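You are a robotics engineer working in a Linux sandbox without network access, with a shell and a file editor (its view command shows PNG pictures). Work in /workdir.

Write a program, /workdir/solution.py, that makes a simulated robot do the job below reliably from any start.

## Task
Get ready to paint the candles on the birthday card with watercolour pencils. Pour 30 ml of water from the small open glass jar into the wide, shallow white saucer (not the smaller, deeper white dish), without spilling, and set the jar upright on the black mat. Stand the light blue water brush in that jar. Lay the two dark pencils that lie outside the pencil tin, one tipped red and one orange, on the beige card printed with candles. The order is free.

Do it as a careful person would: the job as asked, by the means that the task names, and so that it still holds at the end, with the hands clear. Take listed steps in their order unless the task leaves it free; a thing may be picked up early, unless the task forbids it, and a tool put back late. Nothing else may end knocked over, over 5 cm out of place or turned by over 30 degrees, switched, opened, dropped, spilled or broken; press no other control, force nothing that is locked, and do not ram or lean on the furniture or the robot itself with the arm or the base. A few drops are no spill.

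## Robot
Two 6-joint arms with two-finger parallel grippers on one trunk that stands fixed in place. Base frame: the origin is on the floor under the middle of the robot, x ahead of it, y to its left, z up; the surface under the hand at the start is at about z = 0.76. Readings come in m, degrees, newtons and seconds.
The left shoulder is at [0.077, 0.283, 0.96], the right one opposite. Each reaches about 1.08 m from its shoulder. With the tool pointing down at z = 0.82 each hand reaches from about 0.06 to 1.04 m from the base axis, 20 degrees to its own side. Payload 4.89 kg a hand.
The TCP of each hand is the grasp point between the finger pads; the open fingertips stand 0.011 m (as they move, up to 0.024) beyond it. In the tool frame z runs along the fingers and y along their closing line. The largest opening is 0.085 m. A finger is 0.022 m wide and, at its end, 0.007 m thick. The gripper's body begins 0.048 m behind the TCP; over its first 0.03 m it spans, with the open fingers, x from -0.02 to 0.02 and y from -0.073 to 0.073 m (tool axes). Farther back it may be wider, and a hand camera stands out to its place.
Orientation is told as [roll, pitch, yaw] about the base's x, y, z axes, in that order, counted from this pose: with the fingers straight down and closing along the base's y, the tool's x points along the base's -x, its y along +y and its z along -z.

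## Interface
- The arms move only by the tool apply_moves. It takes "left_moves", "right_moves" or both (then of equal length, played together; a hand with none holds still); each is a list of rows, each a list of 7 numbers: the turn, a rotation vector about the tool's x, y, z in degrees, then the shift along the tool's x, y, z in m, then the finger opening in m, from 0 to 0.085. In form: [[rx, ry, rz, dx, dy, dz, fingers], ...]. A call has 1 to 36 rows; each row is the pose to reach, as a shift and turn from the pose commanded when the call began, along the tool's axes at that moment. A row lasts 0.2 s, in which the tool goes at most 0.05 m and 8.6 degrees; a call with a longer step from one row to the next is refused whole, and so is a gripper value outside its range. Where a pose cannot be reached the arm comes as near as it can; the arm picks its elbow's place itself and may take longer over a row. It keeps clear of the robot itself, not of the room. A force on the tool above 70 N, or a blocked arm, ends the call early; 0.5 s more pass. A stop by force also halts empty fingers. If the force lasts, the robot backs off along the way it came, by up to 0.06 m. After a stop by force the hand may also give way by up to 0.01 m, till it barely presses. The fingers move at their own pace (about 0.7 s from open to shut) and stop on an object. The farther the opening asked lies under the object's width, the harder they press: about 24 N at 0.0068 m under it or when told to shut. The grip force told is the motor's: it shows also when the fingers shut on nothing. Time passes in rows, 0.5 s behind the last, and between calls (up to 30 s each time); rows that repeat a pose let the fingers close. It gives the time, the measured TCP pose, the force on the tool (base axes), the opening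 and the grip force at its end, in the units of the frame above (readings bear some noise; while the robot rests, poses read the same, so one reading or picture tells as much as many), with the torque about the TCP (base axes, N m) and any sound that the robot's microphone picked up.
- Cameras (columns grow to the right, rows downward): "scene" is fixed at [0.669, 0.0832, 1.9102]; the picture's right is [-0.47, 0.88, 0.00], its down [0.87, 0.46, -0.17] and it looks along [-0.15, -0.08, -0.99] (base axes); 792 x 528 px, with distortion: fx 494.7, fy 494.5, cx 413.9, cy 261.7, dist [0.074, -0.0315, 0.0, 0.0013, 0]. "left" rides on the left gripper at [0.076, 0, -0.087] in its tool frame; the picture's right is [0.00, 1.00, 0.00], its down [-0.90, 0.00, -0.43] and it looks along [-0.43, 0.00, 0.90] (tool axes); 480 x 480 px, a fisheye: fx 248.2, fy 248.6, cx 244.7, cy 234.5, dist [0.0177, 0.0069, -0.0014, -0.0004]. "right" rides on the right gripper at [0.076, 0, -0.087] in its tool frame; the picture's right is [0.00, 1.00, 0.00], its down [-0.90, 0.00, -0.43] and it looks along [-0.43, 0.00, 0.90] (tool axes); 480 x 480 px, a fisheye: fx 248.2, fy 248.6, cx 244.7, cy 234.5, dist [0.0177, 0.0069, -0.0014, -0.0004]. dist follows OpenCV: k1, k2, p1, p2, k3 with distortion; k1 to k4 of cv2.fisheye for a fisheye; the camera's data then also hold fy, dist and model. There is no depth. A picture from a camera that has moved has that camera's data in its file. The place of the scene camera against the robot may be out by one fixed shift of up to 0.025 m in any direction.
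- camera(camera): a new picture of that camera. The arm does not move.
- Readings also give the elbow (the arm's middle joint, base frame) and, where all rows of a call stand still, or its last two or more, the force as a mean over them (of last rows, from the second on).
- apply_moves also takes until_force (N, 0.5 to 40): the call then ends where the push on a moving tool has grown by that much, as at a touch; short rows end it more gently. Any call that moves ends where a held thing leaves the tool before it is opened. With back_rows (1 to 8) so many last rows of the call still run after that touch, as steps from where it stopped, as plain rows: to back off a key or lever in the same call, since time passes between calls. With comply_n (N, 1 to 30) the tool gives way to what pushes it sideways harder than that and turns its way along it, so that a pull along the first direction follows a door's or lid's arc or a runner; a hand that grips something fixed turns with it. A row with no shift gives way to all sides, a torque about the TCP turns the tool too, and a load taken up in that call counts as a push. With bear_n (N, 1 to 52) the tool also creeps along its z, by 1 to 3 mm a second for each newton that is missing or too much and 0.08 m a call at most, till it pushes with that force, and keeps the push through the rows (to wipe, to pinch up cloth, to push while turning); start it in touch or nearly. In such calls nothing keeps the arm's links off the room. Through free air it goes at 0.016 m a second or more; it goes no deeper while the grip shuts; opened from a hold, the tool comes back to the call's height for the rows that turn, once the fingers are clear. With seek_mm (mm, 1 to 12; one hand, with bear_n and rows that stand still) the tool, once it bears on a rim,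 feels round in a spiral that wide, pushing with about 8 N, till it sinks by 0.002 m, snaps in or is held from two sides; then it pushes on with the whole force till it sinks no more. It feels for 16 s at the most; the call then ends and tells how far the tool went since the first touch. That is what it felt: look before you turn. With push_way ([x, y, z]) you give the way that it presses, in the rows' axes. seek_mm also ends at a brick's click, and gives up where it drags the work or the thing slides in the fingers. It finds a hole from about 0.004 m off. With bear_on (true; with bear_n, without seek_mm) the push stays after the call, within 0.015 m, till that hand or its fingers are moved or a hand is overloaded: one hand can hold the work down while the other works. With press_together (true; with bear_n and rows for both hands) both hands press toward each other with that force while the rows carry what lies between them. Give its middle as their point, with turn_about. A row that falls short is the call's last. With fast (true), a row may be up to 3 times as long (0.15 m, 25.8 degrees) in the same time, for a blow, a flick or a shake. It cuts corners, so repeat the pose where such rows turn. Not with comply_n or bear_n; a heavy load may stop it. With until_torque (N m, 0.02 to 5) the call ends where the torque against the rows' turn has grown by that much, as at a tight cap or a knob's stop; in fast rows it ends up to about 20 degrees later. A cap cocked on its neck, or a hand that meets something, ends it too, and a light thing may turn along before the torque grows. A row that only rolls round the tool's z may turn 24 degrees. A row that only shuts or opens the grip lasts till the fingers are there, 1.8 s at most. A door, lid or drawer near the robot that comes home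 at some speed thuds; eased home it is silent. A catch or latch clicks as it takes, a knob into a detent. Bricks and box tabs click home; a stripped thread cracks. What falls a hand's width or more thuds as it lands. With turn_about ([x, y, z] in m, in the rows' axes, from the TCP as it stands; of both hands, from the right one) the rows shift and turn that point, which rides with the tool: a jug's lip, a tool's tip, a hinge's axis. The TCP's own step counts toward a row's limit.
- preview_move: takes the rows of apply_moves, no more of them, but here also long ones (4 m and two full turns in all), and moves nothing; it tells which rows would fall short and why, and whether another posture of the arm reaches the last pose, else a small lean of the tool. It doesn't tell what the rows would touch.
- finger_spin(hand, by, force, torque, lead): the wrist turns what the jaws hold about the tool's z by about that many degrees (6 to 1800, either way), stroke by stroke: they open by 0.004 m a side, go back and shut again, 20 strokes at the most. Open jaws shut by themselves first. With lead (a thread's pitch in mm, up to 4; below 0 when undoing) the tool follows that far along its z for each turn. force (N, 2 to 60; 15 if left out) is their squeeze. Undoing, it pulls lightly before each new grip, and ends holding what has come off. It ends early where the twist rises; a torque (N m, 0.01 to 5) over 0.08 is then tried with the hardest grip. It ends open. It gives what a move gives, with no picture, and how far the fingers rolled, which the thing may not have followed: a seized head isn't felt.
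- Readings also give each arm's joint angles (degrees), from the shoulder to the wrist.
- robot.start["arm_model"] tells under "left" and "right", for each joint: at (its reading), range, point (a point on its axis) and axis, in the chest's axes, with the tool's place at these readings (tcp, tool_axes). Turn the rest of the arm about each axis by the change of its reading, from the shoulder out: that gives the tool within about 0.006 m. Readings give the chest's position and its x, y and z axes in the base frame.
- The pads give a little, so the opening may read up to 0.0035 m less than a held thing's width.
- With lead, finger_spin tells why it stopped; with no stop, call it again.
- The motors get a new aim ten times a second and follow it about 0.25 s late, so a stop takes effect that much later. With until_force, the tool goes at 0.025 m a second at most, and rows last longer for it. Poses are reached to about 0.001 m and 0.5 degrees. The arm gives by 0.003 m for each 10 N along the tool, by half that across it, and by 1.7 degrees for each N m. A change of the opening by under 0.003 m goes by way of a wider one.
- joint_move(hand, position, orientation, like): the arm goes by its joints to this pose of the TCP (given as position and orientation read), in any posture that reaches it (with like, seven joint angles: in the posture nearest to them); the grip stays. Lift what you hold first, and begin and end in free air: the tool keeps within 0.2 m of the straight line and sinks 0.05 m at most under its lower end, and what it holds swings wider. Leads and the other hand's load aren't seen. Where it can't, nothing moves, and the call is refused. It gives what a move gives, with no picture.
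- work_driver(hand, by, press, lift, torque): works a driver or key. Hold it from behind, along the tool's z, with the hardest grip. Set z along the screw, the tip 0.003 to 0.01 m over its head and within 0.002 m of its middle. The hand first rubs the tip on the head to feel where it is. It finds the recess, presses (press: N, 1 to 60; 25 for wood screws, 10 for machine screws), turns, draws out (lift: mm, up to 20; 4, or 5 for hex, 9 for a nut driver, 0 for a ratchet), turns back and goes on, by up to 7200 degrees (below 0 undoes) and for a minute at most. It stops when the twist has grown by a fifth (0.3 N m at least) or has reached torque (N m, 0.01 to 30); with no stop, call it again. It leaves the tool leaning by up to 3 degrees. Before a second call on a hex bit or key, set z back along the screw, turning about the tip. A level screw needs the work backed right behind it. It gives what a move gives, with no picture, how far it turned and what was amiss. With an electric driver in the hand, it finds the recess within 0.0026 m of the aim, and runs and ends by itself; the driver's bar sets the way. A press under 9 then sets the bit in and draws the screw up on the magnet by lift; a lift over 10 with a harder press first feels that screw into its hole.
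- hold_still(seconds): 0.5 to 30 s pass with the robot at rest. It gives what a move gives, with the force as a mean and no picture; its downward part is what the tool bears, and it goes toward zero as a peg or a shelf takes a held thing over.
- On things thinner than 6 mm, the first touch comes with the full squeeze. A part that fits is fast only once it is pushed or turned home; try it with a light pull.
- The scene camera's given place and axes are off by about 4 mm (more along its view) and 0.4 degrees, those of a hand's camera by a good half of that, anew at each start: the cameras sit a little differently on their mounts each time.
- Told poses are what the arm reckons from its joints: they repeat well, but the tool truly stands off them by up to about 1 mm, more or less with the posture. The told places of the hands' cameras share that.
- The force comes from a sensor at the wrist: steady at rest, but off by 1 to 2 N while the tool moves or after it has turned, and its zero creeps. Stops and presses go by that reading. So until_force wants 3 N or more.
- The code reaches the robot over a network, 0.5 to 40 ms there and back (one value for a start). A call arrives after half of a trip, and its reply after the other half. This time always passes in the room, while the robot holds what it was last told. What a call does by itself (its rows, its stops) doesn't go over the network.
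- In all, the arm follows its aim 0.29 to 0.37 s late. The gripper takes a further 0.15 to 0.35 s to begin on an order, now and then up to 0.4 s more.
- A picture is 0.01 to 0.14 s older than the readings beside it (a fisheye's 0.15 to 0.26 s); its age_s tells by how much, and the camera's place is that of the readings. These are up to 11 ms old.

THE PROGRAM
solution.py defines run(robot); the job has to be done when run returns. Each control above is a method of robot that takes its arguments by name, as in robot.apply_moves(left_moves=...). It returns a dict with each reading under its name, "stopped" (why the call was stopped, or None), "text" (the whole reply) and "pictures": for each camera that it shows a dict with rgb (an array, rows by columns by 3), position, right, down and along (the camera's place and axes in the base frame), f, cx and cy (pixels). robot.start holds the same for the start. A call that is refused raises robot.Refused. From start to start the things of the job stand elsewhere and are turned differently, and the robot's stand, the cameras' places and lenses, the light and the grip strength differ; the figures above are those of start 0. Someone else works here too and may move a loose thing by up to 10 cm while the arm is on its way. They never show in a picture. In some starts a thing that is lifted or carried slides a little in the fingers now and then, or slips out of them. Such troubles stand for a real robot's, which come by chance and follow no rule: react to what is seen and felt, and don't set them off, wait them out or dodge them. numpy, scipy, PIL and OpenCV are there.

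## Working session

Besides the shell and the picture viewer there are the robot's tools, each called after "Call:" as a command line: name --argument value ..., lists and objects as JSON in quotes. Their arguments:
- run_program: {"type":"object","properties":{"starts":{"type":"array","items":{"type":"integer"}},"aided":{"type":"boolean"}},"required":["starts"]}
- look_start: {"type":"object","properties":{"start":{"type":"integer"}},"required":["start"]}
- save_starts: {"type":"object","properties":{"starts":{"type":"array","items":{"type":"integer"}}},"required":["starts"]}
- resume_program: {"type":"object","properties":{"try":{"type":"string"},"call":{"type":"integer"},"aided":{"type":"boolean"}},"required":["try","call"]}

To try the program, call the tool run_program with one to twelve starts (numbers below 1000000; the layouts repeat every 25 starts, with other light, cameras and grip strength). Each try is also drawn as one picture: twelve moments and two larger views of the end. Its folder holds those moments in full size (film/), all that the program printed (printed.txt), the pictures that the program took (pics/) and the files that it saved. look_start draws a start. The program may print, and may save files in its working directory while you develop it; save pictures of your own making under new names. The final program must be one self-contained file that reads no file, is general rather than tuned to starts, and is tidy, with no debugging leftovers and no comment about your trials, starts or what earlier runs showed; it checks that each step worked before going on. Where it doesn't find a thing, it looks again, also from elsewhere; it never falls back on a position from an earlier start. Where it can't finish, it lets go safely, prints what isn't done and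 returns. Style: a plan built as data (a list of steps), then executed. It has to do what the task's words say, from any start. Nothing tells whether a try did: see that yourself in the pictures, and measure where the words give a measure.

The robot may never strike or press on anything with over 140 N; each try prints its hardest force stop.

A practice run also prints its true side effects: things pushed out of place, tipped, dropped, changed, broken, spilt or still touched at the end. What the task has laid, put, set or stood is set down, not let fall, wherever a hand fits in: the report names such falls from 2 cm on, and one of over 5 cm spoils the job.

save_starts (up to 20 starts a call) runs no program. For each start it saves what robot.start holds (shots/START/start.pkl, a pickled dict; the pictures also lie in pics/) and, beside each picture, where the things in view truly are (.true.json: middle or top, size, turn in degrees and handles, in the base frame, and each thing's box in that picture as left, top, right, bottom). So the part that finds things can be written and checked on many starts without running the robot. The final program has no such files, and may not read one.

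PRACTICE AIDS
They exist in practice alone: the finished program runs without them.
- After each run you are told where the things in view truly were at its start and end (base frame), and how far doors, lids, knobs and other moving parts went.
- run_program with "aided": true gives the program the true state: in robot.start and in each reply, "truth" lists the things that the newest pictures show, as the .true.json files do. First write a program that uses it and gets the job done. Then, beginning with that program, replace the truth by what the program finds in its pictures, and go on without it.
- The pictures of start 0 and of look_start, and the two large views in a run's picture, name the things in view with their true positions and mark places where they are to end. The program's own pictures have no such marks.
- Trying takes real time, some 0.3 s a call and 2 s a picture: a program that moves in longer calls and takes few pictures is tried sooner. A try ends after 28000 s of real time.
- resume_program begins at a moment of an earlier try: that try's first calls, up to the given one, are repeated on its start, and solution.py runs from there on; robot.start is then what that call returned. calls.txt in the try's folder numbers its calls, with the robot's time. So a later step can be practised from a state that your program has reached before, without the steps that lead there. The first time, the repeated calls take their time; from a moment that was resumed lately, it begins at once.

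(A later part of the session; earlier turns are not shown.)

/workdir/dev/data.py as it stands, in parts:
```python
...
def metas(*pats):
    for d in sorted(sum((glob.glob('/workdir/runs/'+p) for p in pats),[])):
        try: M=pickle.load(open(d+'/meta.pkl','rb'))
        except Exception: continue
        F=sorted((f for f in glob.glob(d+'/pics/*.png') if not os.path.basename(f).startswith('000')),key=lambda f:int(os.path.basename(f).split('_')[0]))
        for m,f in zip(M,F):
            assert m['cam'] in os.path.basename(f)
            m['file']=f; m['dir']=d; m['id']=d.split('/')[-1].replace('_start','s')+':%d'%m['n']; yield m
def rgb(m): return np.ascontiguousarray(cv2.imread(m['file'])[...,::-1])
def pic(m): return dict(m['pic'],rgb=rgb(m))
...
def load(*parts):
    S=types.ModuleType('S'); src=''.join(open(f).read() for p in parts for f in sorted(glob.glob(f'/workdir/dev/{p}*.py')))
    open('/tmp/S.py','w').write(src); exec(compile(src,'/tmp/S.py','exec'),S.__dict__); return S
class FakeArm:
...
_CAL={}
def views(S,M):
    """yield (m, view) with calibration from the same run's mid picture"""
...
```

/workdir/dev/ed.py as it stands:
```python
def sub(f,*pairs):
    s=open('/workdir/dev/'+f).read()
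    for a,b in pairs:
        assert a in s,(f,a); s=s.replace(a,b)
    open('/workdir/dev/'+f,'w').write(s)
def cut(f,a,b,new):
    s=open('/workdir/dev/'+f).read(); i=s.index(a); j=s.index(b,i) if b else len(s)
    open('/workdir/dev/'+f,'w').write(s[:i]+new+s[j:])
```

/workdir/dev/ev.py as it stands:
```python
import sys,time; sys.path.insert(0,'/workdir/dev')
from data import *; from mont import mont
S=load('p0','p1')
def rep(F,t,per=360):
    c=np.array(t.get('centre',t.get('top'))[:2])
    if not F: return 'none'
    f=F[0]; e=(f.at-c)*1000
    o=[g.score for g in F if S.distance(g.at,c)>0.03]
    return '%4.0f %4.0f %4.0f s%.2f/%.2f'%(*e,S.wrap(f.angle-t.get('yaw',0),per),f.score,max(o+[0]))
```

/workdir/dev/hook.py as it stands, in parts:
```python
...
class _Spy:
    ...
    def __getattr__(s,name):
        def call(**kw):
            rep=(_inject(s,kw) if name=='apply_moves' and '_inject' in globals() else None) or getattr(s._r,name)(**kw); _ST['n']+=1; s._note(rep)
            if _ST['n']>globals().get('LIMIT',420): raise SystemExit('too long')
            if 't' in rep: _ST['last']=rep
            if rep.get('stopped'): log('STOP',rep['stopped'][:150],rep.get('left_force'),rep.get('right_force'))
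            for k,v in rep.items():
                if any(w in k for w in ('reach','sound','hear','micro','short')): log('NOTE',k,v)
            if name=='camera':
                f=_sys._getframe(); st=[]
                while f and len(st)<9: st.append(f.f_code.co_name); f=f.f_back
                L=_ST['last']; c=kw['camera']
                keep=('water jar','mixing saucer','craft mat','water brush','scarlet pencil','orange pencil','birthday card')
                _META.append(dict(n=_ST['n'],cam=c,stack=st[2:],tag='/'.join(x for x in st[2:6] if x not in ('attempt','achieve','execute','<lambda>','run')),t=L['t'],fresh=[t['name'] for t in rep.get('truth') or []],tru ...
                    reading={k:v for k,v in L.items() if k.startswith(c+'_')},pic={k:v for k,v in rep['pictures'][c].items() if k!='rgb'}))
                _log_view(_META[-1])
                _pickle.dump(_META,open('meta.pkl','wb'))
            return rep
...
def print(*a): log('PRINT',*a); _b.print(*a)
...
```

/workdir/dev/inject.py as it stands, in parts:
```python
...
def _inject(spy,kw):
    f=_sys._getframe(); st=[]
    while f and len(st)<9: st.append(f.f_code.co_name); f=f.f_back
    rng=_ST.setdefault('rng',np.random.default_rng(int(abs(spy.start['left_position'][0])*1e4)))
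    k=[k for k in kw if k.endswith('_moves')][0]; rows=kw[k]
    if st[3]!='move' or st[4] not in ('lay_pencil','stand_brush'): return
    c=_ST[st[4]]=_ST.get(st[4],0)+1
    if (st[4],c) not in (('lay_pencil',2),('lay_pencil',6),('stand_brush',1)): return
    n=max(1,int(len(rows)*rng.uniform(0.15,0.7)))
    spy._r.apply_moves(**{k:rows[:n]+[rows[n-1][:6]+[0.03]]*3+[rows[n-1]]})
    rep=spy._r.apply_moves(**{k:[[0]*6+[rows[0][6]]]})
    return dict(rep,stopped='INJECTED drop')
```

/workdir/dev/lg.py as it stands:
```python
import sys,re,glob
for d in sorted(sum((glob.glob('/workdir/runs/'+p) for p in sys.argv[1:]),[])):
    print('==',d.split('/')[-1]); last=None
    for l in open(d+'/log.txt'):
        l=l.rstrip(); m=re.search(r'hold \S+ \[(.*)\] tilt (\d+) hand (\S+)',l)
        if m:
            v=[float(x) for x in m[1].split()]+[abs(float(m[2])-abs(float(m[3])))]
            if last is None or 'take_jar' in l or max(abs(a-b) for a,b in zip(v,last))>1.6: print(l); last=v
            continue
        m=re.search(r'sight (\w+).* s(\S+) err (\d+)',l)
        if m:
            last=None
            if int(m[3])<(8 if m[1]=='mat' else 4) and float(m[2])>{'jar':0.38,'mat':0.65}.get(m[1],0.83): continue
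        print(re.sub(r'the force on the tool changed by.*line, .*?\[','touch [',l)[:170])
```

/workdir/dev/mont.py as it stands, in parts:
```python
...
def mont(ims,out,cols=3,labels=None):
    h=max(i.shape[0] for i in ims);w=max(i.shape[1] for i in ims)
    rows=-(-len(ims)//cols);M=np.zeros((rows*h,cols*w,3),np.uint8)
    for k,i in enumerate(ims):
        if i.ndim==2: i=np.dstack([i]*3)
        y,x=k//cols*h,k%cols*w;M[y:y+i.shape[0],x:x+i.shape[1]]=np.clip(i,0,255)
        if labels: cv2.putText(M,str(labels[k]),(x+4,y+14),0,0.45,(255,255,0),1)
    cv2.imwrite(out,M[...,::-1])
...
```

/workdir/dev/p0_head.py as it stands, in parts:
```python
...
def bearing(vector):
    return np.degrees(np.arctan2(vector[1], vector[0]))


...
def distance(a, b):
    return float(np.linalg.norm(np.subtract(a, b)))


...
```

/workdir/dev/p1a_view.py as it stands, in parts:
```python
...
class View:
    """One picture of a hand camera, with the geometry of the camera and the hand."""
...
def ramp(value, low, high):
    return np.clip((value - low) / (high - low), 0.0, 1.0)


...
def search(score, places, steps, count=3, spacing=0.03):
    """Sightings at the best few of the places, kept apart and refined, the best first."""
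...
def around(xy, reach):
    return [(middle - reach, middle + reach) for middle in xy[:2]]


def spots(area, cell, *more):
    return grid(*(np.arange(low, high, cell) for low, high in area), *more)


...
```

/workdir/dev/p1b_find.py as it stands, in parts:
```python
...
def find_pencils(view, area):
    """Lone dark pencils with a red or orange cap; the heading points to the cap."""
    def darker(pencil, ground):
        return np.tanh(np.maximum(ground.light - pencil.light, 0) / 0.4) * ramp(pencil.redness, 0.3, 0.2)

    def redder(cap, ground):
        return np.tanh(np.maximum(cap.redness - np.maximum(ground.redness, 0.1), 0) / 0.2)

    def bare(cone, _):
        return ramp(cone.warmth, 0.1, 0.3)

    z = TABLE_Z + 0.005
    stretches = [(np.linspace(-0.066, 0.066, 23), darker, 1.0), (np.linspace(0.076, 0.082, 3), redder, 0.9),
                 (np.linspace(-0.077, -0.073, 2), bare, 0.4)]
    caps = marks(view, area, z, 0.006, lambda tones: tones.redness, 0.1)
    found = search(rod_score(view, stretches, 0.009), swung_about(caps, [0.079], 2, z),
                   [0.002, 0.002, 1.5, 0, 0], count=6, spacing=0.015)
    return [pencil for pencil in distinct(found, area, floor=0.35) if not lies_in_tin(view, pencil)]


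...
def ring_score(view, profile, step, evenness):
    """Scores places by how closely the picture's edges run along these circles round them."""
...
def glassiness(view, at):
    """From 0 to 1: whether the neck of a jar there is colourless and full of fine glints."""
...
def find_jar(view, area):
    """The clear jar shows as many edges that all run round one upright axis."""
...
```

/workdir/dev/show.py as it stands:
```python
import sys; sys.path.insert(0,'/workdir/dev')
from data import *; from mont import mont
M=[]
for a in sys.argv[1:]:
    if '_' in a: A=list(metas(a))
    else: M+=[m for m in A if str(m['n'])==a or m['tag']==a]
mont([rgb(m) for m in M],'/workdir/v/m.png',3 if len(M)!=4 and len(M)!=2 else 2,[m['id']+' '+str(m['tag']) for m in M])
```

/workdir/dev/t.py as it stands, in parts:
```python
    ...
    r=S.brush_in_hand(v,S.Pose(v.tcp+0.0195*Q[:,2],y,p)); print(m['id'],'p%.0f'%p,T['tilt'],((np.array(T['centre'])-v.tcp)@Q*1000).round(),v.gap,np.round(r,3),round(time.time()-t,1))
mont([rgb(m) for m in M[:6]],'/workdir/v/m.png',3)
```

```bash
cd /workdir; python dev/lg.py 017_start12 017_start13 017_start14 017_start18 017_start19 | grep -v "PRINT Trouble: the left hand did not get there: INJ\|sight jar 6\|seat" | cut -c1-130; grep "sight pencil" runs/017_start19/log.txt
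```

```text
== 017_start12
 25  54.0   72   hold carry [3. 0. 3.] tilt 0 hand 0.0 gap 0.0737 y15 p-25
 47  74.5  131   hold tip_jar [ 2. -0.  3.] tilt 15 hand 14.8 gap 0.0737 y4 p-10
 88 124.2  416 STOP stopped in row 15 (right hand): touch [-0.1, -0.2, -0.8] [-0.6, 0.0, 0.8]
 93 132.6  432 pool 42.44
110 166.5  477 STOP INJECTED drop [-2.0, 1.2, 0.3] [-0.8, -0.2, 2.2]
130 195.5  519 sight card 6 [0.8   0.139] 10 s0.97 err 5 0.9s
130 195.5  524 sight brush 6 [0.661 0.129] 87 s0.94 err 7 0.6s
136 213.8  548 sight pencil 1 [0.452 0.369] 16 s0.97 err 4 0.1s
154 242.4  587 sight pencil 1 [ 0.563 -0.006] 89 s0.36 err 141 0.1s
156 243.8  590 sight pencil 1 [ 0.564 -0.004] 88 s0.37 err 140 0.1s
160 249.7  598 PRINT Trouble: the fingers do not hold what they should
170 264.8  621 sight pencil 1 NONE 0.1s
188 307.9  694 sight pencil 1 NONE 0.1s
202 330.7  740 sight brush 6 [0.66  0.131] 87 s0.94 err 8 1.2s
206 351.5  770 sight pencil 1 NONE 0.1s
220 374.6  807 sight card 6 [0.8   0.139] 10 s0.97 err 5 1.0s
220 374.6  812 sight brush 6 [0.661 0.13 ] 88 s0.94 err 7 0.6s
224 393.6  835 sight pencil 1 NONE 0.1s
224 393.6  835 PRINT Trouble: the pencil is never where it was last seen
244 436.1  898 sight pencil 1 NONE 0.1s
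258 458.5  937 sight brush 6 [0.66  0.131] 87 s0.93 err 8 0.5s
262 476.9  960 sight pencil 1 NONE 0.1s
276 499.9  994 sight card 6 [0.8   0.139] 10 s0.96 err 4 1.5s
276 499.9  999 sight brush 6 [0.66  0.129] 87 s0.94 err 6 0.5s
280 519.5 1024 sight pencil 1 NONE 0.1s
298 560.5 1088 sight pencil 1 NONE 0.2s
298 560.5 1088 PRINT Trouble: the pencil is never where it was last seen
314 583.9 1132 sight brush 6 [0.66 0.13] 87 s0.93 err 7 0.4s
318 602.5 1154 sight pencil 1 NONE 0.1s
332 625.6 1196 sight brush 6 [0.661 0.131] 87 s0.94 err 9 1.1s
332 625.6 1201 PRINT Trouble: no way to take the pencil to the card
334 641.8 1216 PRINT Trouble: no way to take the pencil to the card
336 642.9 1219 PRINT Trouble: no way to take the pencil to the card
351 665.5 1252 STOP stopped in row 5 (left hand): touch [0.1, -0.2, 1.1] [-0.5, -0.7, 2.5]
351 665.5 1252 PRINT Trouble: something is in the way of the fingers
366 687.7 1286 STOP stopped in row 5 (left hand): touch [-0.2, -0.4, 1.1] [-0.6, -0.6, 2.2]
366 687.7 1286 PRINT Trouble: something is in the way of the fingers
381 709.8 1318 STOP stopped in row 5 (left hand): touch [0.1, -0.4, 1.2] [-0.9, -0.6, 2.6]
381 709.8 1318 PRINT Trouble: something is in the way of the fingers
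396 731.9 1350 STOP stopped in row 5 (left hand): touch [0.2, 0.4, 0.7] [-1.4, -0.7, 2.3]
396 731.9 1350 PRINT Trouble: something is in the way of the fingers
411 754.1 1382 STOP stopped in row 5 (left hand): touch [0.3, -0.2, 1.4] [-0.8, -1.3, 2.4]
411 754.1 1382 PRINT Trouble: something is in the way of the fingers
426 776.3 1417 STOP stopped in row 5 (left hand): touch [-0.3, 0.2, 0.8] [-0.8, -0.6, 2.9]
426 776.3 1417 PRINT Trouble: something is in the way of the fingers
434 790.9 1437 PRINT Not done: lay both pencils on the card
434 790.9 1437 PRINT Not done: stand the water brush in the jar
== 017_start13
 14  22.3   10 sight brush 6 [0.766 0.074] 87 s0.97 err 4 1.9s
 14  22.3   18 sight saucer 6 [ 0.729 -0.29 ] 0 s0.92 err 4 8.6s
 18  41.8   49 sight jar 1 [ 0.976 -0.1  ] 0 s0.54 err 4 1.1s
 25  53.2   73   hold carry [-2.  1.  4.] tilt 0 hand 0.0 gap 0.0737 y10 p-25
 43  70.6  125   hold tip_jar [-2.  0.  5.] tilt 15 hand 14.9 gap 0.0737 y-1 p-10
 51  84.7  216   hold tip_jar [-0. -0.  5.] tilt 52 hand 51.2 gap 0.0737 y-0 p26
 61  99.7  340   hold tip_jar [-2. -0.  5.] tilt 1 hand 0.4 gap 0.0737 y-0 p-25
 84 121.4  425 STOP stopped in row 13 (right hand): touch [0.2, 0.3, -1.0] [0.6, 0.3, 1.0]
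 89 130.3  440 sight saucer 1 [ 0.728 -0.291] 0 s0.89 err 4 0.0s
 89 130.3  440 pool 44.69
 93 137.1  451 sight card 1 [0.904 0.085] 11 s0.94 err 4 0.0s
106 164.5  485 STOP INJECTED drop [-0.7, 1.1, -0.4] [-1.5, 1.3, -0.1]
126 195.9  534 sight brush 6 [0.763 0.078] 83 s0.94 err 6 0.6s
150 245.0  599 sight pencil 1 NONE 0.1s
164 265.5  634 sight card 6 [0.904 0.085] 10 s0.92 err 4 1.0s
168 284.2  662 sight pencil 1 [0.725 0.095] 8 s0.36 err 13 0.4s
170 285.7  665 sight pencil 1 NONE 0.1s
184 307.1  707 sight brush 6 [0.763 0.081] 83 s0.94 err 9 0.6s
184 307.1  710 sight saucer 6 [ 0.729 -0.29 ] 0 s0.91 err 4 3.1s
188 326.2  734 sight pencil 1 [0.728 0.098] 2 s0.37 err 17 0.1s
190 327.7  738 sight pencil 1 [0.734 0.099] 3 s0.44 err 22 0.1s
197 341.7  760 STOP INJECTED drop [-1.0, 0.6, -0.2] [-0.7, 0.9, 0.7]
216 369.9  808 sight card 6 [0.904 0.084] 11 s0.95 err 4 1.2s
220 390.1  837 sight pencil 1 [0.836 0.075] 9 s0.81 err 6 0.1s
222 391.6  840 sight pencil 1 [0.837 0.075] 9 s0.87 err 7 0.1s
225 396.4  848 STOP stopped in row 7 (left hand): touch [0.2, -0.4, 1.1] [-1.0, 1.4, 0.4]
225 396.4  848 PRINT Trouble: something is in the way of the fingers
235 408.1  865 sight pencil 1 [0.834 0.074] 10 s0.78 err 3 0.2s
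237 409.6  869 sight pencil 1 [0.837 0.074] 9 s0.87 err 6 0.1s
240 414.4  876 STOP stopped in row 7 (left hand): touch [-0.2, -0.7, 1.3] [-1.1, 1.4, -0.1]
240 414.4  876 PRINT Trouble: something is in the way of the fingers
250 426.0  892 sight pencil 1 [0.836 0.074] 9 s0.80 err 5 0.2s
252 427.7  896 sight pencil 1 [0.837 0.074] 9 s0.87 err 6 0.1s
255 432.5  904 STOP stopped in row 7 (left hand): touch [0.3, -0.8, 1.7] [-0.7, 0.9, -0.4]
255 432.5  904 PRINT Trouble: something is in the way of the fingers
265 443.9  921 sight pencil 1 [0.837 0.074] 9 s0.82 err 6 0.2s
267 445.4  925 sight pencil 1 [0.837 0.074] 9 s0.87 err 6 0.2s
270 450.4  933 STOP stopped in row 7 (left hand): touch [0.5, -0.2, 0.7] [-1.0, 0.8, 0.2]
270 450.4  933 PRINT Trouble: something is in the way of the fingers
280 461.9  954 sight pencil 1 [0.837 0.074] 9 s0.83 err 6 0.2s
282 463.4  958 sight pencil 1 [0.838 0.074] 8 s0.88 err 6 0.2s
304 493.2 1016 sight brush 1 [0.764 0.074] 80 s0.98 err 5 0.1s
310 505.5 1036 STOP INJECTED drop [-0.4, -0.4, -0.8] [-1.4, 1.0, 0.1]
330 536.0 1085 sight brush 6 [0.777 0.101] 75 s0.94 err 8 0.4s
330 536.0 1087 sight saucer 6 [ 0.729 -0.29 ] 0 s0.92 err 4 2.1s
354 591.8 1167 PRINT Done; about 36 ml poured.
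== 017_start14
 14  23.8   -0 sight mat 6 [0.781 0.183] 0 s0.76 err 9 1.2s
 14  23.8   11 sight brush 6 [0.666 0.122] 86 s0.96 err 4 0.9s
 20  44.0   48 sight jar 1 [0.974 0.001] 0 s0.56 err 4 0.5s
 25  53.7   63   hold carry [ 4. -1.  5.] tilt 0 hand 0.0 gap 0.0736 y20 p-25
 45  71.2  113 sight past s1.00 err 4
 47  74.8  126   hold tip_jar [ 3. -1.  4.] tilt 15 hand 14.8 gap 0.0736 y4 p-10
 88 126.1  415 STOP stopped in row 14 (right hand): touch [0.5, -0.5, 0.3] [0.4, 0.1, 0.6]
 93 135.1  427 pool 43.44
110 168.7  470 STOP INJECTED drop [-0.3, 0.1, -0.2] [0.9, -1.0, -0.5]
154 243.8  582 sight pencil 1 [0.531 0.171] 173 s0.88 err 4 0.1s
156 245.4  584 sight pencil 1 [0.532 0.171] 173 s0.79 err 5 0.1s
163 259.9  604 STOP INJECTED drop [0.0, 0.8, -0.3] [1.1, -1.0, -0.3]
187 307.0  683 sight pencil 1 [0.686 0.151] -175 s0.66 err 3 0.2s
189 308.6  687 sight pencil 1 [0.688 0.146] -175 s0.65 err 5 0.1s
192 313.9  697 STOP stopped in row 7 (left hand): touch [0.1, 0.1, 0.5] [0.8, -0.9, -0.6]
203 328.8  729 sight card 1 [0.803 0.133] 11 s0.94 err 4 0.1s
218 353.5  768 STOP INJECTED drop [-0.4, 0.1, 0.3] [0.6, -1.0, -0.6]
238 384.6  815 sight brush 6 [0.665 0.152] 81 s0.94 err 5 0.4s
242 401.7  834 sight brush 1 [0.673 0.152] 81 s0.95 err 4 0.1s
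244 403.2  837 sight brush 1 [0.674 0.152] 80 s0.96 err 5 0.1s
262 439.8  887 PRINT Done; about 31 ml poured.
== 017_start18
 20  44.6   56 sight jar 1 [ 1.013 -0.007] 0 s0.48 err 4 1.6s
 25  53.8   70   hold carry [ 5. -1.  4.] tilt 0 hand 0.0 gap 0.0736 y20 p-44
 46  75.7  128 STOP stopped in row 15 (right hand): touch [0.3, -0.2, -0.6] [-0.1, -0.5, -0.6]
 60  99.2  165   hold carry [ 2. -1.  4.] tilt 0 hand 0.0 gap 0.0736 y40 p-25
 84 120.7  231   hold tip_jar [ 2. -0.  4.] tilt 15 hand 14.6 gap 0.0736 y9 p-10
125 170.2  516 STOP stopped in row 15 (right hand): touch [-0.5, -0.3, -0.4] [0.4, -0.1, 1.2]
130 178.4  526 pool 43.31
147 213.3  570 STOP INJECTED drop [-0.5, 0.0, -0.6] [1.3, -0.9, 0.3]
167 241.0  612 sight card 6 [0.846 0.182] 11 s0.92 err 5 0.8s
167 241.0  617 sight brush 6 [0.708 0.173] 88 s0.98 err 4 0.7s
191 288.7  686 sight pencil 1 [0.755 0.105] 18 s0.48 err 1 0.1s
193 290.0  690 sight pencil 1 [0.755 0.106] -161 s0.78 err 1 0.1s
196 294.8  700 STOP stopped in row 7 (left hand): touch [0.1, 0.1, 0.9] [1.9, -1.4, 0.6]
201 303.7  719 STOP INJECTED drop [-0.2, 0.0, -0.2] [1.2, -1.7, 0.4]
220 330.2  765 sight card 6 [0.847 0.181] 11 s0.95 err 6 0.9s
229 353.4  805 STOP stopped in row 7 (left hand): touch [-0.2, -0.2, 0.0] [2.0, -2.1, 0.1]
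229 353.4  805 PRINT Trouble: something is in the way of the fingers
267 404.4  890 STOP INJECTED drop [-0.2, -0.8, -0.4] [1.5, -1.5, 0.4]
287 433.7  930 sight card 6 [0.847 0.182] 11 s0.95 err 5 1.0s
311 486.0 1012 PRINT Done; about 31 ml poured.
== 017_start19
 14  23.5   -0 sight mat 6 [0.679 0.14 ] -0 s0.80 err 10 1.5s
 26  58.3   64   hold carry [1. 0. 3.] tilt 0 hand 0.0 gap 0.0736 y-15 p-25
 52  80.3  128 sight past s1.00 err 5
 54  83.9  139   hold tip_jar [1. 0. 3.] tilt 15 hand 14.8 gap 0.0736 y-22 p-10
 95 134.4  424 STOP stopped in row 15 (left hand): touch [0.1, 0.4, -1.4] [-0.1, -0.8, 0.5]
100 142.9  436 pool 43.44
109 155.1  455 sight pencil 1 [0.36  0.031] 159 s1.00 err 4 0.1s
116 169.8  472 STOP INJECTED drop [-0.5, 0.3, 0.8] [0.1, -0.5, 0.2]
145 222.6  547 STOP stopped in row 7 (left hand): touch [0.2, -0.1, 1.3] [0.2, -0.9, 0.2]
158 237.9  579 PRINT Trouble: no way to take the pencil to the card
160 239.0  581 PRINT Trouble: no way to take the pencil to the card
162 240.2  584 PRINT Trouble: no way to take the pencil to the card
164 241.3  587 PRINT Trouble: no way to take the pencil to the card
166 242.7  590 PRINT Trouble: no way to take the pencil to the card
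168 243.8  593 PRINT Trouble: no way to take the pencil to the card
170 245.0  596 sight card 1 [0.696 0.085] 10 s0.92 err 4 0.1s
185 269.9  638 STOP INJECTED drop [-0.1, -0.4, -0.6] [0.7, -0.5, 0.2]
214 322.9  744 STOP stopped in row 5 (left hand): touch [-1.0, -0.2, 0.3] [0.0, -0.6, 0.1]
214 322.9  744 PRINT Trouble: something is in the way of the fingers
226 340.7  775 sight brush 1 [0.573 0.147] 74 s0.95 err 4 0.1s
229 345.6  781 STOP stopped in row 7 (left hand): touch [-0.3, 0.0, 0.8] [0.4, -0.4, 0.3]
234 356.4  814 sight jar 1 NONE 0.3s
235 359.1  821 PRINT Trouble: the jar is no longer under the brush
237 364.4  835 STOP stopped in row 20 (left hand): touch [-0.1, -0.2, -0.5] [0.3, -0.5, 0.3]
262 415.8  923 sight brush 1 [0.596 0.135] 1 s0.84 err 4 0.1s
269 427.3  942 sight jar 1 [0.555 0.175] 0 s0.37 err 0 0.5s
278 446.6  970 PRINT Not done: lay both pencils on the card
107 153.7  452 sight pencil 1 [0.361 0.032] 159 s1.00 err 3 0.1s
109 155.1  455 sight pencil 1 [0.36  0.031] 159 s1.00 err 4 0.1s
140 216.1  536 sight pencil 1 [0.633 0.06 ] -177 s0.92 err 2 0.1s
142 217.5  539 sight pencil 1 [0.633 0.061] -177 s0.94 err 3 0.1s
```

```bash
cd /workdir/dev; cat e9.py; cat > t_pen.py <<'E'
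from ev import *
import pickle
out=[]
for m,v in views(S,metas(*sys.argv[1:])):
    if not ('survey' in m['stack'] or 'lay_pencil' in m['stack'][:3] and 'approach' in m['stack'] or 'pencils_on_card' in m['stack']): continue
    T=m['truth']; P=[np.array(T[n]['centre']) for n in ('scarlet pencil','orange pencil') if n in T]
    area=S.WORK_AREA if hasattr(S,'WORK_AREA') else [(0.15, 1.15), (-0.55, 0.75)]
    if 'survey' not in m['stack']: area=S.around(v.tcp,0.14)
    F=S.find_pencils(v,area); mat=np.array(T['craft mat']['top'][:2])
    for f in F:
        d=min([S.distance(f.at,p[:2]) for p in P]+[9])
        out.append((m['id'],m['tag'],d,f,mat,m['file']))
        if d>0.025: print('FALSE',m['id'],m['tag'][:20],(f.at-mat).round(2),f.at.round(2),round(f.angle),'%.2f'%f.score)
print(np.histogram([o[3].score for o in out if o[2]<0.025],np.arange(0.3,1.01,0.1)))
E
time python t_pen.py 017_start12 017_start19 017_start13 017_start3 | tail -70
```

```text
def run(robot):
    a=Arm(robot,'right'); a.opening=0.0
    a.move(a.pose._replace(at=np.array([0.45,0.0,0.92]))); a.move(a.pose._replace(pitch=85),spin=3); robot.hold_still(seconds=6); print(a.gap)
FALSE 017s12:173 survey/where/approac [-0.23 -0.19] [ 0.56 -0.01] 89 0.42
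FALSE 017s12:175 survey/where/approac [ 0.28 -0.07] [1.07 0.12] -88 0.38
FALSE 017s12:180 survey/where/approac [-0.23 -0.19] [ 0.56 -0.01] 89 0.45
FALSE 017s12:198 survey/where/approac [-0.23 -0.2 ] [ 0.56 -0.01] 89 0.36
FALSE 017s12:209 survey/where/approac [-0.1   0.22] [0.69 0.41] 61 0.44
FALSE 017s12:211 survey/where/approac [ 0.28 -0.06] [1.07 0.13] -89 0.41
FALSE 017s12:213 survey/where/approac [-0.23 -0.19] [ 0.56 -0.  ] 90 0.41
FALSE 017s12:216 survey/where/approac [-0.1   0.07] [0.69 0.26] -89 0.37
FALSE 017s12:218 survey/where/approac [ 0.28 -0.07] [1.07 0.12] -88 0.36
FALSE 017s12:220 survey/where/approac [-0.23 -0.2 ] [ 0.56 -0.01] 89 0.50
FALSE 017s12:229 survey/where/approac [-0.22 -0.19] [ 0.56 -0.01] 89 0.45
FALSE 017s12:236 survey/where/approac [-0.23 -0.2 ] [ 0.56 -0.01] 89 0.42
FALSE 017s12:254 survey/where/approac [-0.23 -0.2 ] [ 0.56 -0.01] 89 0.37
FALSE 017s12:256 survey/where/approac [ 0.29 -0.07] [1.07 0.12] -90 0.35
FALSE 017s12:267 survey/where/approac [ 0.28 -0.05] [1.07 0.13] -89 0.41
FALSE 017s12:269 survey/where/approac [-0.23 -0.19] [ 0.56 -0.  ] 90 0.43
FALSE 017s12:276 survey/where/approac [-0.23 -0.19] [ 0.56 -0.01] 89 0.49
FALSE 017s12:276 survey/where/approac [-0.23 -0.04] [0.56 0.15] -89 0.35
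FALSE 017s12:283 survey/where/approac [-0.23 -0.19] [ 0.56 -0.01] 89 0.38
FALSE 017s12:285 survey/where/approac [ 0.28 -0.06] [1.07 0.12] -88 0.36
FALSE 017s12:290 survey/where/approac [-0.23 -0.2 ] [ 0.56 -0.01] 89 0.37
FALSE 017s12:303 survey/where/approac [-0.22 -0.19] [ 0.56 -0.  ] 90 0.36
FALSE 017s12:305 survey/where/approac [ 0.28 -0.06] [1.07 0.12] -89 0.37
FALSE 017s12:310 survey/where/approac [-0.23 -0.19] [ 0.56 -0.01] 89 0.35
FALSE 017s12:314 survey/where/approac [-0.23 -0.2 ] [ 0.56 -0.01] 89 0.39
FALSE 017s12:321 survey/where/approac [-0.09  0.23] [0.69 0.41] 61 0.41
FALSE 017s12:323 survey/where/approac [ 0.28 -0.05] [1.07 0.14] -90 0.43
FALSE 017s12:325 survey/where/approac [-0.23 -0.19] [ 0.56 -0.  ] 90 0.36
FALSE 017s12:328 survey/where/approac [-0.1   0.07] [0.69 0.26] -88 0.36
FALSE 017s12:332 survey/where/approac [-0.23 -0.19] [ 0.56 -0.01] 88 0.41
FALSE 017s19:3 survey [ 0.28 -0.06] [0.97 0.08] -90 0.36
FALSE 017s19:3 survey [0.44 0.16] [1.13 0.29] 9 0.36
FALSE 017s19:5 survey [ 0.29 -0.07] [0.97 0.07] -93 0.39
FALSE 017s19:5 survey [0.42 0.17] [1.11 0.31] 20 0.35
FALSE 017s19:12 survey [0.45 0.36] [1.14 0.49] 55 0.61
FALSE 017s19:127 survey/where/approac [0.45 0.09] [1.14 0.23] -5 0.61
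FALSE 017s19:127 survey/where/approac [ 0.29 -0.06] [0.98 0.08] -93 0.41
FALSE 017s19:129 survey/where/approac [-0.19 -0.04] [0.5  0.09] -47 0.42
FALSE 017s19:136 survey/where/approac [-0.18 -0.02] [0.5  0.11] -48 0.41
FALSE 017s19:136 survey/where/approac [-0.19 -0.14] [ 0.5 -0. ] 45 0.40
FALSE 017s19:140 approach/lay_pencil [-0.19 -0.14] [ 0.5 -0. ] 44 0.48
FALSE 017s19:142 approach/lay_pencil [-0.19 -0.14] [ 0.5 -0. ] 45 0.37
FALSE 017s19:194 survey/where/approac [ 0.28 -0.07] [0.96 0.07] -84 0.38
FALSE 017s19:243 survey/where/inspect [ 0.28 -0.06] [0.97 0.07] -88 0.37
FALSE 017s19:245 survey/where/inspect [ 0.29 -0.07] [0.98 0.07] -93 0.39
FALSE 017s19:245 survey/where/inspect [0.42 0.17] [1.11 0.3 ] 21 0.36
FALSE 017s19:252 survey/where/inspect [0.46 0.37] [1.15 0.51] 54 0.58
FALSE 017s3:3 survey [ 0.1  -0.51] [ 0.94 -0.37] 171 0.48
FALSE 017s3:3 survey [ 0.3  -0.06] [1.13 0.08] -88 0.37
FALSE 017s3:5 survey [ 0.29 -0.06] [1.13 0.08] -92 0.53
FALSE 017s3:127 survey/where/approac [0.16 0.46] [1.  0.6] 93 0.47
FALSE 017s3:129 survey/where/approac [-0.09  0.06] [0.75 0.2 ] -45 0.36
FALSE 017s3:136 survey/where/approac [ 0.29 -0.07] [1.12 0.07] -89 0.35
FALSE 017s3:180 survey/where/approac [ 0.08 -0.64] [ 0.92 -0.5 ] 5 0.65
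FALSE 017s3:180 survey/where/approac [ 0.04 -0.49] [ 0.88 -0.36] -8 0.48
FALSE 017s3:180 survey/where/approac [ 0.04 -0.64] [ 0.87 -0.5 ] 3 0.45
FALSE 017s3:180 survey/where/approac [-0.11  0.01] [0.73 0.14] -85 0.43
FALSE 017s3:182 survey/where/approac [ 0.29 -0.07] [1.13 0.07] -82 0.44
FALSE 017s3:244 survey/where/approac [ 0.12 -0.59] [ 0.96 -0.45] -7 0.54
FALSE 017s3:244 survey/where/approac [ 0.11 -0.64] [ 0.94 -0.5 ] 4 0.51
FALSE 017s3:244 survey/where/approac [ 0.08 -0.64] [ 0.92 -0.5 ] 5 0.48
FALSE 017s3:244 survey/where/approac [ 0.14 -0.64] [ 0.97 -0.5 ] -174 0.42
FALSE 017s3:246 survey/where/approac [ 0.29 -0.05] [1.13 0.08] -92 0.43
FALSE 017s3:253 survey/where/approac [ 0.13 -0.59] [ 0.97 -0.45] -5 0.46
FALSE 017s3:253 survey/where/approac [ 0.29 -0.07] [1.12 0.06] -88 0.35
FALSE 017s3:299 survey/where/approac [0.16 0.47] [1.   0.61] 92 0.46
FALSE 017s3:299 survey/where/approac [0.16 0.45] [1.   0.59] 87 0.36
FALSE 017s3:301 survey/where/approac [ 0.29 -0.06] [1.13 0.08] -90 0.42
FALSE 017s3:308 survey/where/approac [ 0.28 -0.06] [1.12 0.08] -89 0.36
(array([ 10,  22,  10,   3,  10,  41, 162]), array([0.3, 0.4, 0.5, 0.6, 0.7, 0.8, 0.9, 1. ]))
real	1m12.035s
user	1m10.678s
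sys	0m1.844s
```

```bash
cd /workdir/dev; cat > t_over.py <<'E'
from ev import *
I=[];N=[]
for m,v in views(S,(m for m in metas('010*','011*','017*') if m['tag']=='stand_brush')):
    T=m['truth']['water jar']; c=np.array(T['centre'][:2]); Q=v.tool_axes; p=S.bearing([-Q[2,2],Q[2,0]])
    if abs(p)<5: continue
    rough=S.ring_score(v,S.JAR_RINGS[::3],10,1.0)
    F=S.search(rough,S.spots(S.around(c,0.12),0.005,[0]),[0.002,0.002,0],count=4)
    print(m['id'],round(p),[(round(1000*S.distance(f.at,c)),round(f.score,2),round(float(S.glassiness(v,f.at)),2)) for f in F], rep(S.find_jar(v,S.around(c,0.12)),T))
    I.append(rgb(m));N.append(m['id'])
mont(I[-6:],'/workdir/v/m.png',3,N[-6:])
E
python t_over.py
```

```text
010s9:161 -40 [(3, 0.5, 1.0), (170, 0.0, 0.0), (150, 0.0, 0.0), (150, 0.0, 0.0)]   -1    1    0 s0.50/0.00
011s1:152 -40 [(2, 0.49, 1.0), (170, 0.0, 0.0), (150, 0.0, 0.0), (134, 0.0, 0.0)]   -1   -0   86 s0.49/0.00
011s10:141 -40 [(4, 0.52, 1.0), (170, 0.0, 0.0), (150, 0.0, 0.0), (134, 0.0, 0.0)]    1    1  164 s0.52/0.00
011s16:149 -40 [(2, 0.51, 1.0), (72, 0.02, 1.0), (170, 0.0, 0.0), (150, 0.0, 0.0)]    0   -1 -133 s0.51/0.00
011s17:156 -40 [(3, 0.47, 1.0), (170, 0.0, 0.0), (150, 0.0, 0.0), (134, 0.0, 0.0)]    1    1   88 s0.47/0.00
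011s2:158 -40 [(3, 0.5, 1.0), (170, 0.0, 0.0), (150, 0.0, 0.0), (134, 0.0, 0.0)]    0    0   -6 s0.50/0.00
011s4:149 -40 [(2, 0.49, 1.0), (71, 0.03, 1.0), (170, 0.0, 0.0), (147, 0.0, 0.0)]   -0    2 -145 s0.49/0.00
017s13:343 -20 [(3, 0.43, 1.0), (67, 0.11, 0.87), (74, 0.07, 1.0), (170, 0.0, 0.0)]    0    1   -6 s0.43/0.00
017s14:251 -20 [(5, 0.5, 1.0), (74, 0.04, 0.41), (170, 0.0, 0.0), (150, 0.0, 0.0)]    1    1   68 s0.50/0.00
017s18:300 -20 [(3, 0.5, 1.0), (67, 0.09, 1.0), (170, 0.0, 0.0), (150, 0.0, 0.0)]   -0    2    7 s0.50/0.00
017s19:234 -20 [(64, 0.04, 0.18), (21, 0.01, 0.55), (117, 0.0, 1.0), (174, 0.0, 0.0)] none
017s19:269 -20 [(4, 0.37, 1.0), (68, 0.01, 0.73), (170, 0.0, 0.0), (147, 0.0, 0.0)]   -0   -0  109 s0.37/0.00
017s3:385 -20 [(4, 0.44, 1.0), (69, 0.09, 1.0), (95, 0.05, 1.0), (67, 0.0, 1.0)]   -1    2  179 s0.44/0.00
```

View /workdir/v/m.png

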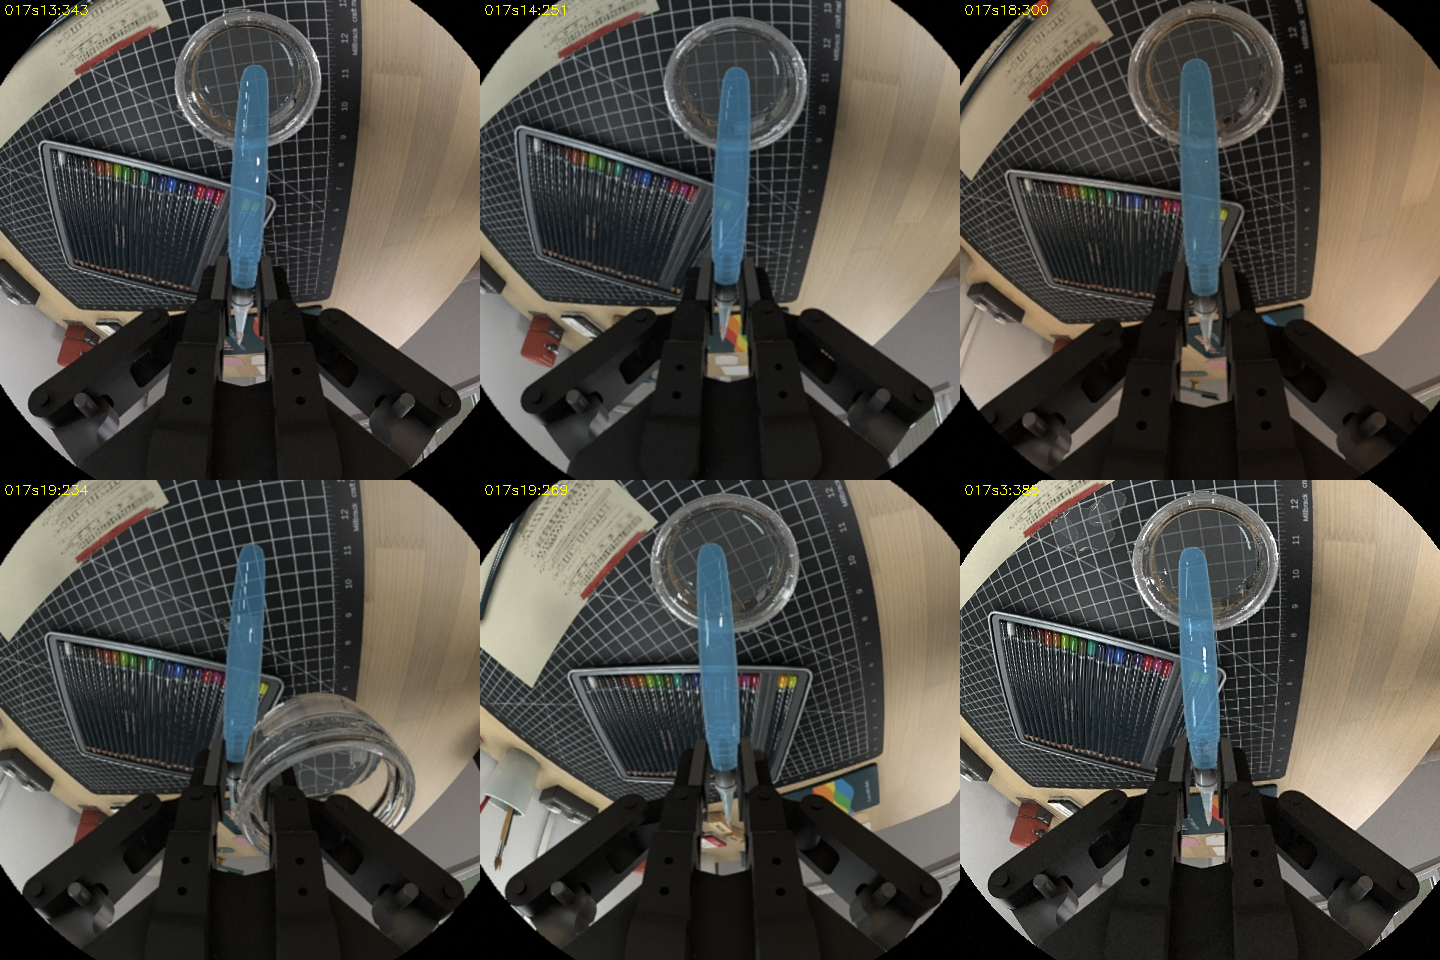

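```bash
cd /workdir/dev; python - <<'E'
from data import *
print([(m['n'],m['tag']) for m in metas('017_start12') if 335<m['n']<352 or 120<m['n']<131])
E
python show.py 017_start12 346 348 017_start13 150 170 188 017_start3 240
```

```text
[(121, 'survey/where/approach/lay_pencil'), (123, 'survey/where/approach/lay_pencil'), (126, 'survey/where/approach/lay_pencil'), (128, 'survey/where/approach/lay_pencil'), (130, 'survey/where/approach/lay_pencil'), (336, 'look_at/inspect/pencils_on_card'), (338, 'look_at/inspect/pencils_on_card'), (340, 'look_at/inspect/jar_is_on_mat'), (342, 'look_at/inspect/brush_is_in_jar'), (346, 'approach/stand_brush'), (348, 'approach/stand_brush')]
```

View /workdir/v/m.png

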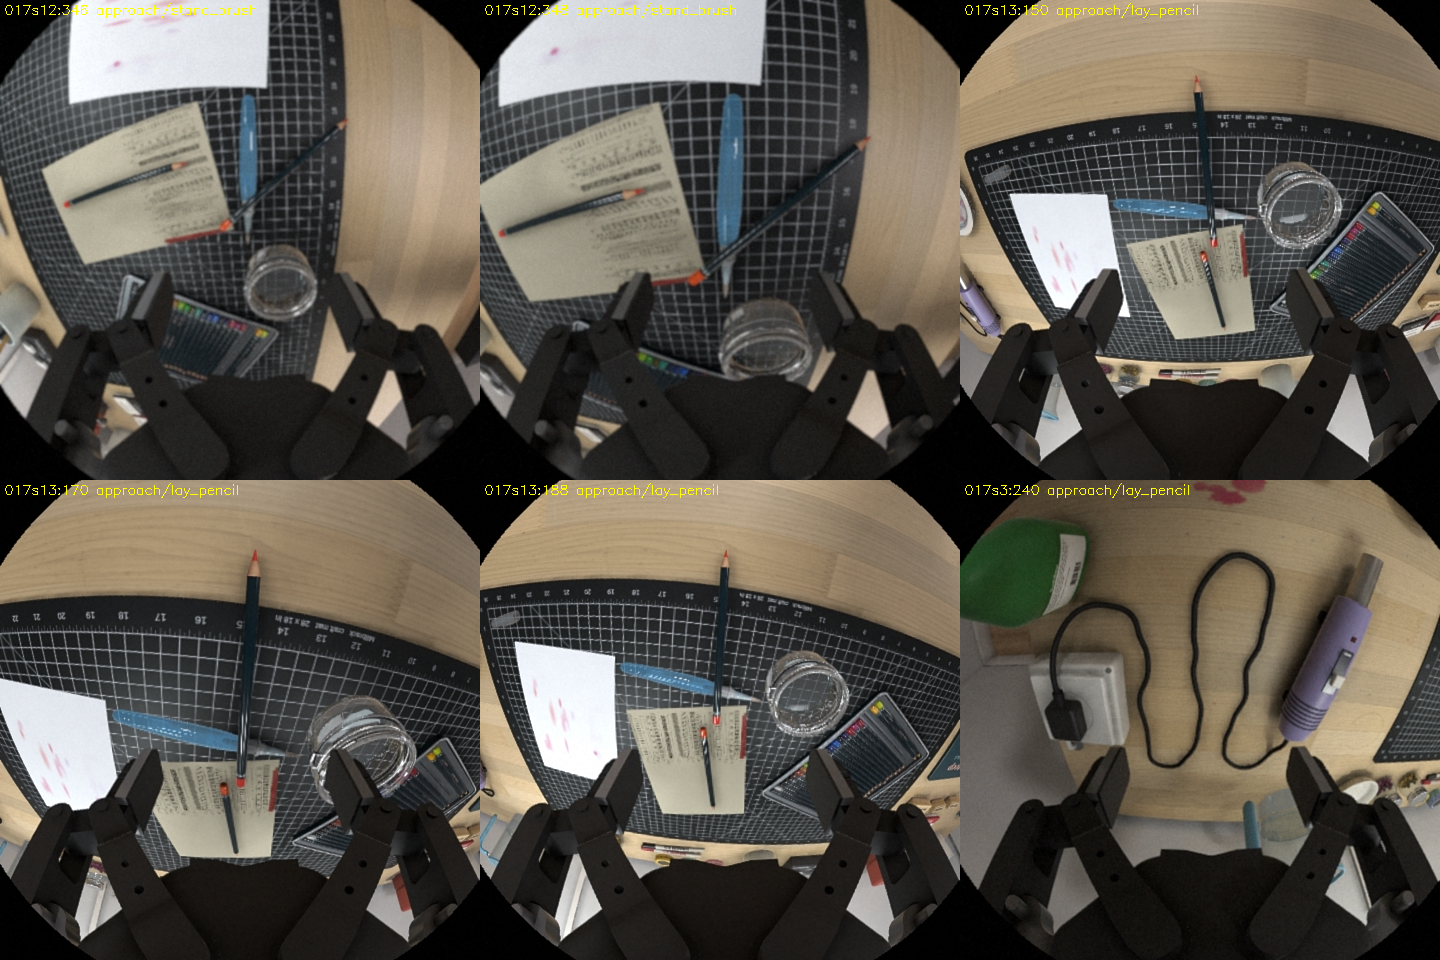

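```bash
cd /workdir/dev; cat > mkpen.py <<'E'
from ev import *
import pickle
from data import _CAL
out=[]
for d in sorted(glob.glob('/workdir/runs/017*')):
    M=[m for m in metas(os.path.basename(d)) if 'survey' in m['stack'] or 'lay_pencil' in m['stack'][:3] and 'approach' in m['stack'] or 'pencils_on_card' in m['stack']]
    if 'start12' in d: M=[m for m in M if m['n']<225]
    for c in ('left','right'): list(views(S,[m for m in M if m['cam']==c][:1]))
    out+=[(m,_CAL[m['dir'],m['cam']]) for m in M]
pickle.dump(out,open('/tmp/pen.pkl','wb')); print(len(out))
E
python mkpen.py
cat > t_pen.py <<'E'
from ev import *
import pickle,multiprocessing as mp
D=pickle.load(open('/tmp/pen.pkl','rb'))
def one(a):
    m,cal=a; v=S.View(pic(m),FakeArm(m,*cal)); T=m['truth']; mat=np.array(T['craft mat']['top'][:2])
    sv='survey' in m['stack']
    P=[(np.array(T[n]['centre']),n in m['fresh']) for n in ('scarlet pencil','orange pencil') if n in T]
    area=[(0.15,mat[0]+0.15),(-0.55,0.75)] if sv else S.around(v.tcp,0.14)
    F=S.find_pencils(v,area); R=[]
    for p,fresh in P:
        if not fresh or not all(a<x<b for x,(a,b) in zip(p,area)): continue
        if sv and not (S.distance(v.tcp[:2],p[:2])<0.25): continue
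        if 'pencils_on_card' in m['stack'] and S.distance(p[:2],mat+[0.012,-0.052])>0.06: continue
        if not sv and 'pencils_on_card' not in m['stack'] and S.distance(v.tcp[:2],p[:2])>0.04: continue
        kind='pile' if p[2]>0.77 else 'wood' if p[0]<mat[0]-0.25 else 'card' if S.distance(p[:2],mat+[0.012,-0.052])<0.04 else 'mat'
        R.append((kind,sv,max([f.score for f in F if S.distance(f.at,p[:2])<0.028]+[0]),m['id'],None))
    for f in F:
        if min([S.distance(f.at,p[:2]) for p,_ in P]+[9])>0.028: R.append(('false',sv,f.score,m['id'],((f.at-mat).round(2).tolist(),round(f.angle))))
    return R
R=sum(mp.Pool(2).map(one,D),[])
for sv in (True,False):
    for k in ('wood','card','mat','pile','false'):
        s=sorted((r for r in R if r[0]==k and r[1]==sv),key=lambda r:r[2])
        if s: print('survey' if sv else 'close',k,len(s),np.percentile([r[2] for r in s],[0,10,25,50,90,100]).round(2),[(r[3],round(r[2],2),r[4]) for r in s[-6:]] if k=='false' else [r[3] for r in s[:3]])
E
time python t_pen.py
python - <<'E'
from ed import *
sub('p1b_find.py',('''        return np.tanh(np.maximum(ground.light - pencil.light, 0) / 0.4) * ramp(pencil.redness, 0.3, 0.2)
''','''        contrast = ndimage.uniform_filter1d(ground.light - pencil.light, 4)     # evens out the mat's ruling
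        return np.tanh(np.maximum(contrast, 0) / 0.3) * ramp(pencil.redness, 0.3, 0.2)
'''),('np.linspace(-0.066, 0.066, 23)','np.linspace(-0.066, 0.066, 43)'))
E
time python t_pen.py
```

```text
345
survey wood 40 [0.   0.   0.41 0.96 0.99 1.  ] ['017s11:131', '017s12:3', '017s12:119']
survey card 57 [0.41 0.8  0.92 0.95 0.99 1.  ] ['017s19:203', '017s19:252', '017s19:196']
survey mat 17 [0.   0.39 0.47 0.7  0.93 0.98] ['017s11:133', '017s11:140', '017s18:165']
survey pile 35 [0.   0.   0.   0.   0.82 0.91] ['017s12:119', '017s12:126', '017s12:128']
survey false 70 [0.35 0.36 0.4  0.44 0.59 0.68] [('017s18:12', 0.63, ([0.06, -0.58], -6)), ('017s6:177', 0.63, ([0.08, -0.58], 175)), ('017s3:180', 0.65, ([0.08, -0.64], 5)), ('017s18:163', 0.66, ([0.1, -0.64], 4)), ('017s3:3', 0.66, ([0.1, -0.64], -176)), ('017s18:283', 0.68, ([0.06, -0.59], -6))]
close wood 32 [0.8  0.97 0.99 0.99 1.   1.  ] ['017s14:156', '017s14:154', '017s12:136']
close card 69 [0.82 0.96 0.99 0.99 1.   1.  ] ['017s6:331', '017s6:220', '017s6:331']
close mat 22 [0.58 0.79 0.81 0.96 0.99 0.99] ['017s18:193', '017s18:191', '017s3:261']
close pile 19 [0.   0.4  0.51 0.8  0.89 0.94] ['017s13:150', '017s13:188', '017s13:170']
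close false 8 [0.35 0.36 0.36 0.37 0.43 0.48] [('017s12:156', 0.36, ([-0.22, -0.19], 88)), ('017s12:154', 0.36, ([-0.22, -0.19], 89)), ('017s19:142', 0.37, ([-0.19, -0.14], 45)), ('017s18:173', 0.38, ([-0.5, 0.16], -100)), ('017s11:166', 0.4, ([-0.12, 0.09], -46)), ('017s19:140', 0.48, ([-0.19, -0.14], 44))]
survey wood 40 [0.   0.   0.44 0.98 1.   1.  ] ['017s11:131', '017s12:3', '017s12:119']
survey card 57 [0.42 0.84 0.97 0.98 1.   1.  ] ['017s19:203', '017s19:245', '017s19:252']
survey mat 17 [0.36 0.41 0.51 0.74 0.97 1.  ] ['017s11:133', '017s11:140', '017s18:165']
survey pile 35 [0.   0.   0.   0.   0.87 0.96] ['017s12:119', '017s12:126', '017s12:128']
survey false 106 [0.35 0.36 0.38 0.43 0.61 0.73] [('017s6:177', 0.66, ([0.08, -0.58], 175)), ('017s3:180', 0.66, ([0.08, -0.64], 4)), ('017s18:12', 0.68, ([0.06, -0.58], -5)), ('017s18:14', 0.68, ([-0.23, 0.16], -91)), ('017s18:163', 0.68, ([0.1, -0.64], 4)), ('017s18:283', 0.73, ([0.06, -0.59], -6))]
close wood 32 [0.85 0.99 0.99 1.   1.   1.  ] ['017s14:156', '017s14:154', '017s13:99']
close card 69 [0.85 0.98 1.   1.   1.   1.  ] ['017s6:331', '017s6:220', '017s6:331']
close mat 22 [0.84 0.85 0.92 0.99 1.   1.  ] ['017s3:261', '017s18:191', '017s6:205']
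close pile 19 [0.41 0.49 0.61 0.92 0.97 0.98] ['017s13:188', '017s13:150', '017s13:170']
close false 20 [0.35 0.36 0.37 0.39 0.49 0.54] [('017s12:188', 0.45, ([-0.22, -0.2], 89)), ('017s12:170', 0.46, ([-0.22, -0.19], 89)), ('017s12:206', 0.46, ([-0.22, -0.19], 89)), ('017s12:224', 0.49, ([-0.22, -0.2], 89)), ('017s12:156', 0.53, ([-0.22, -0.19], 89)), ('017s12:154', 0.54, ([-0.22, -0.19], 90))]
real	1m5.480s
user	1m27.792s
sys	0m4.000s

real	1m1.346s
user	1m50.195s
sys	0m4.081s
```

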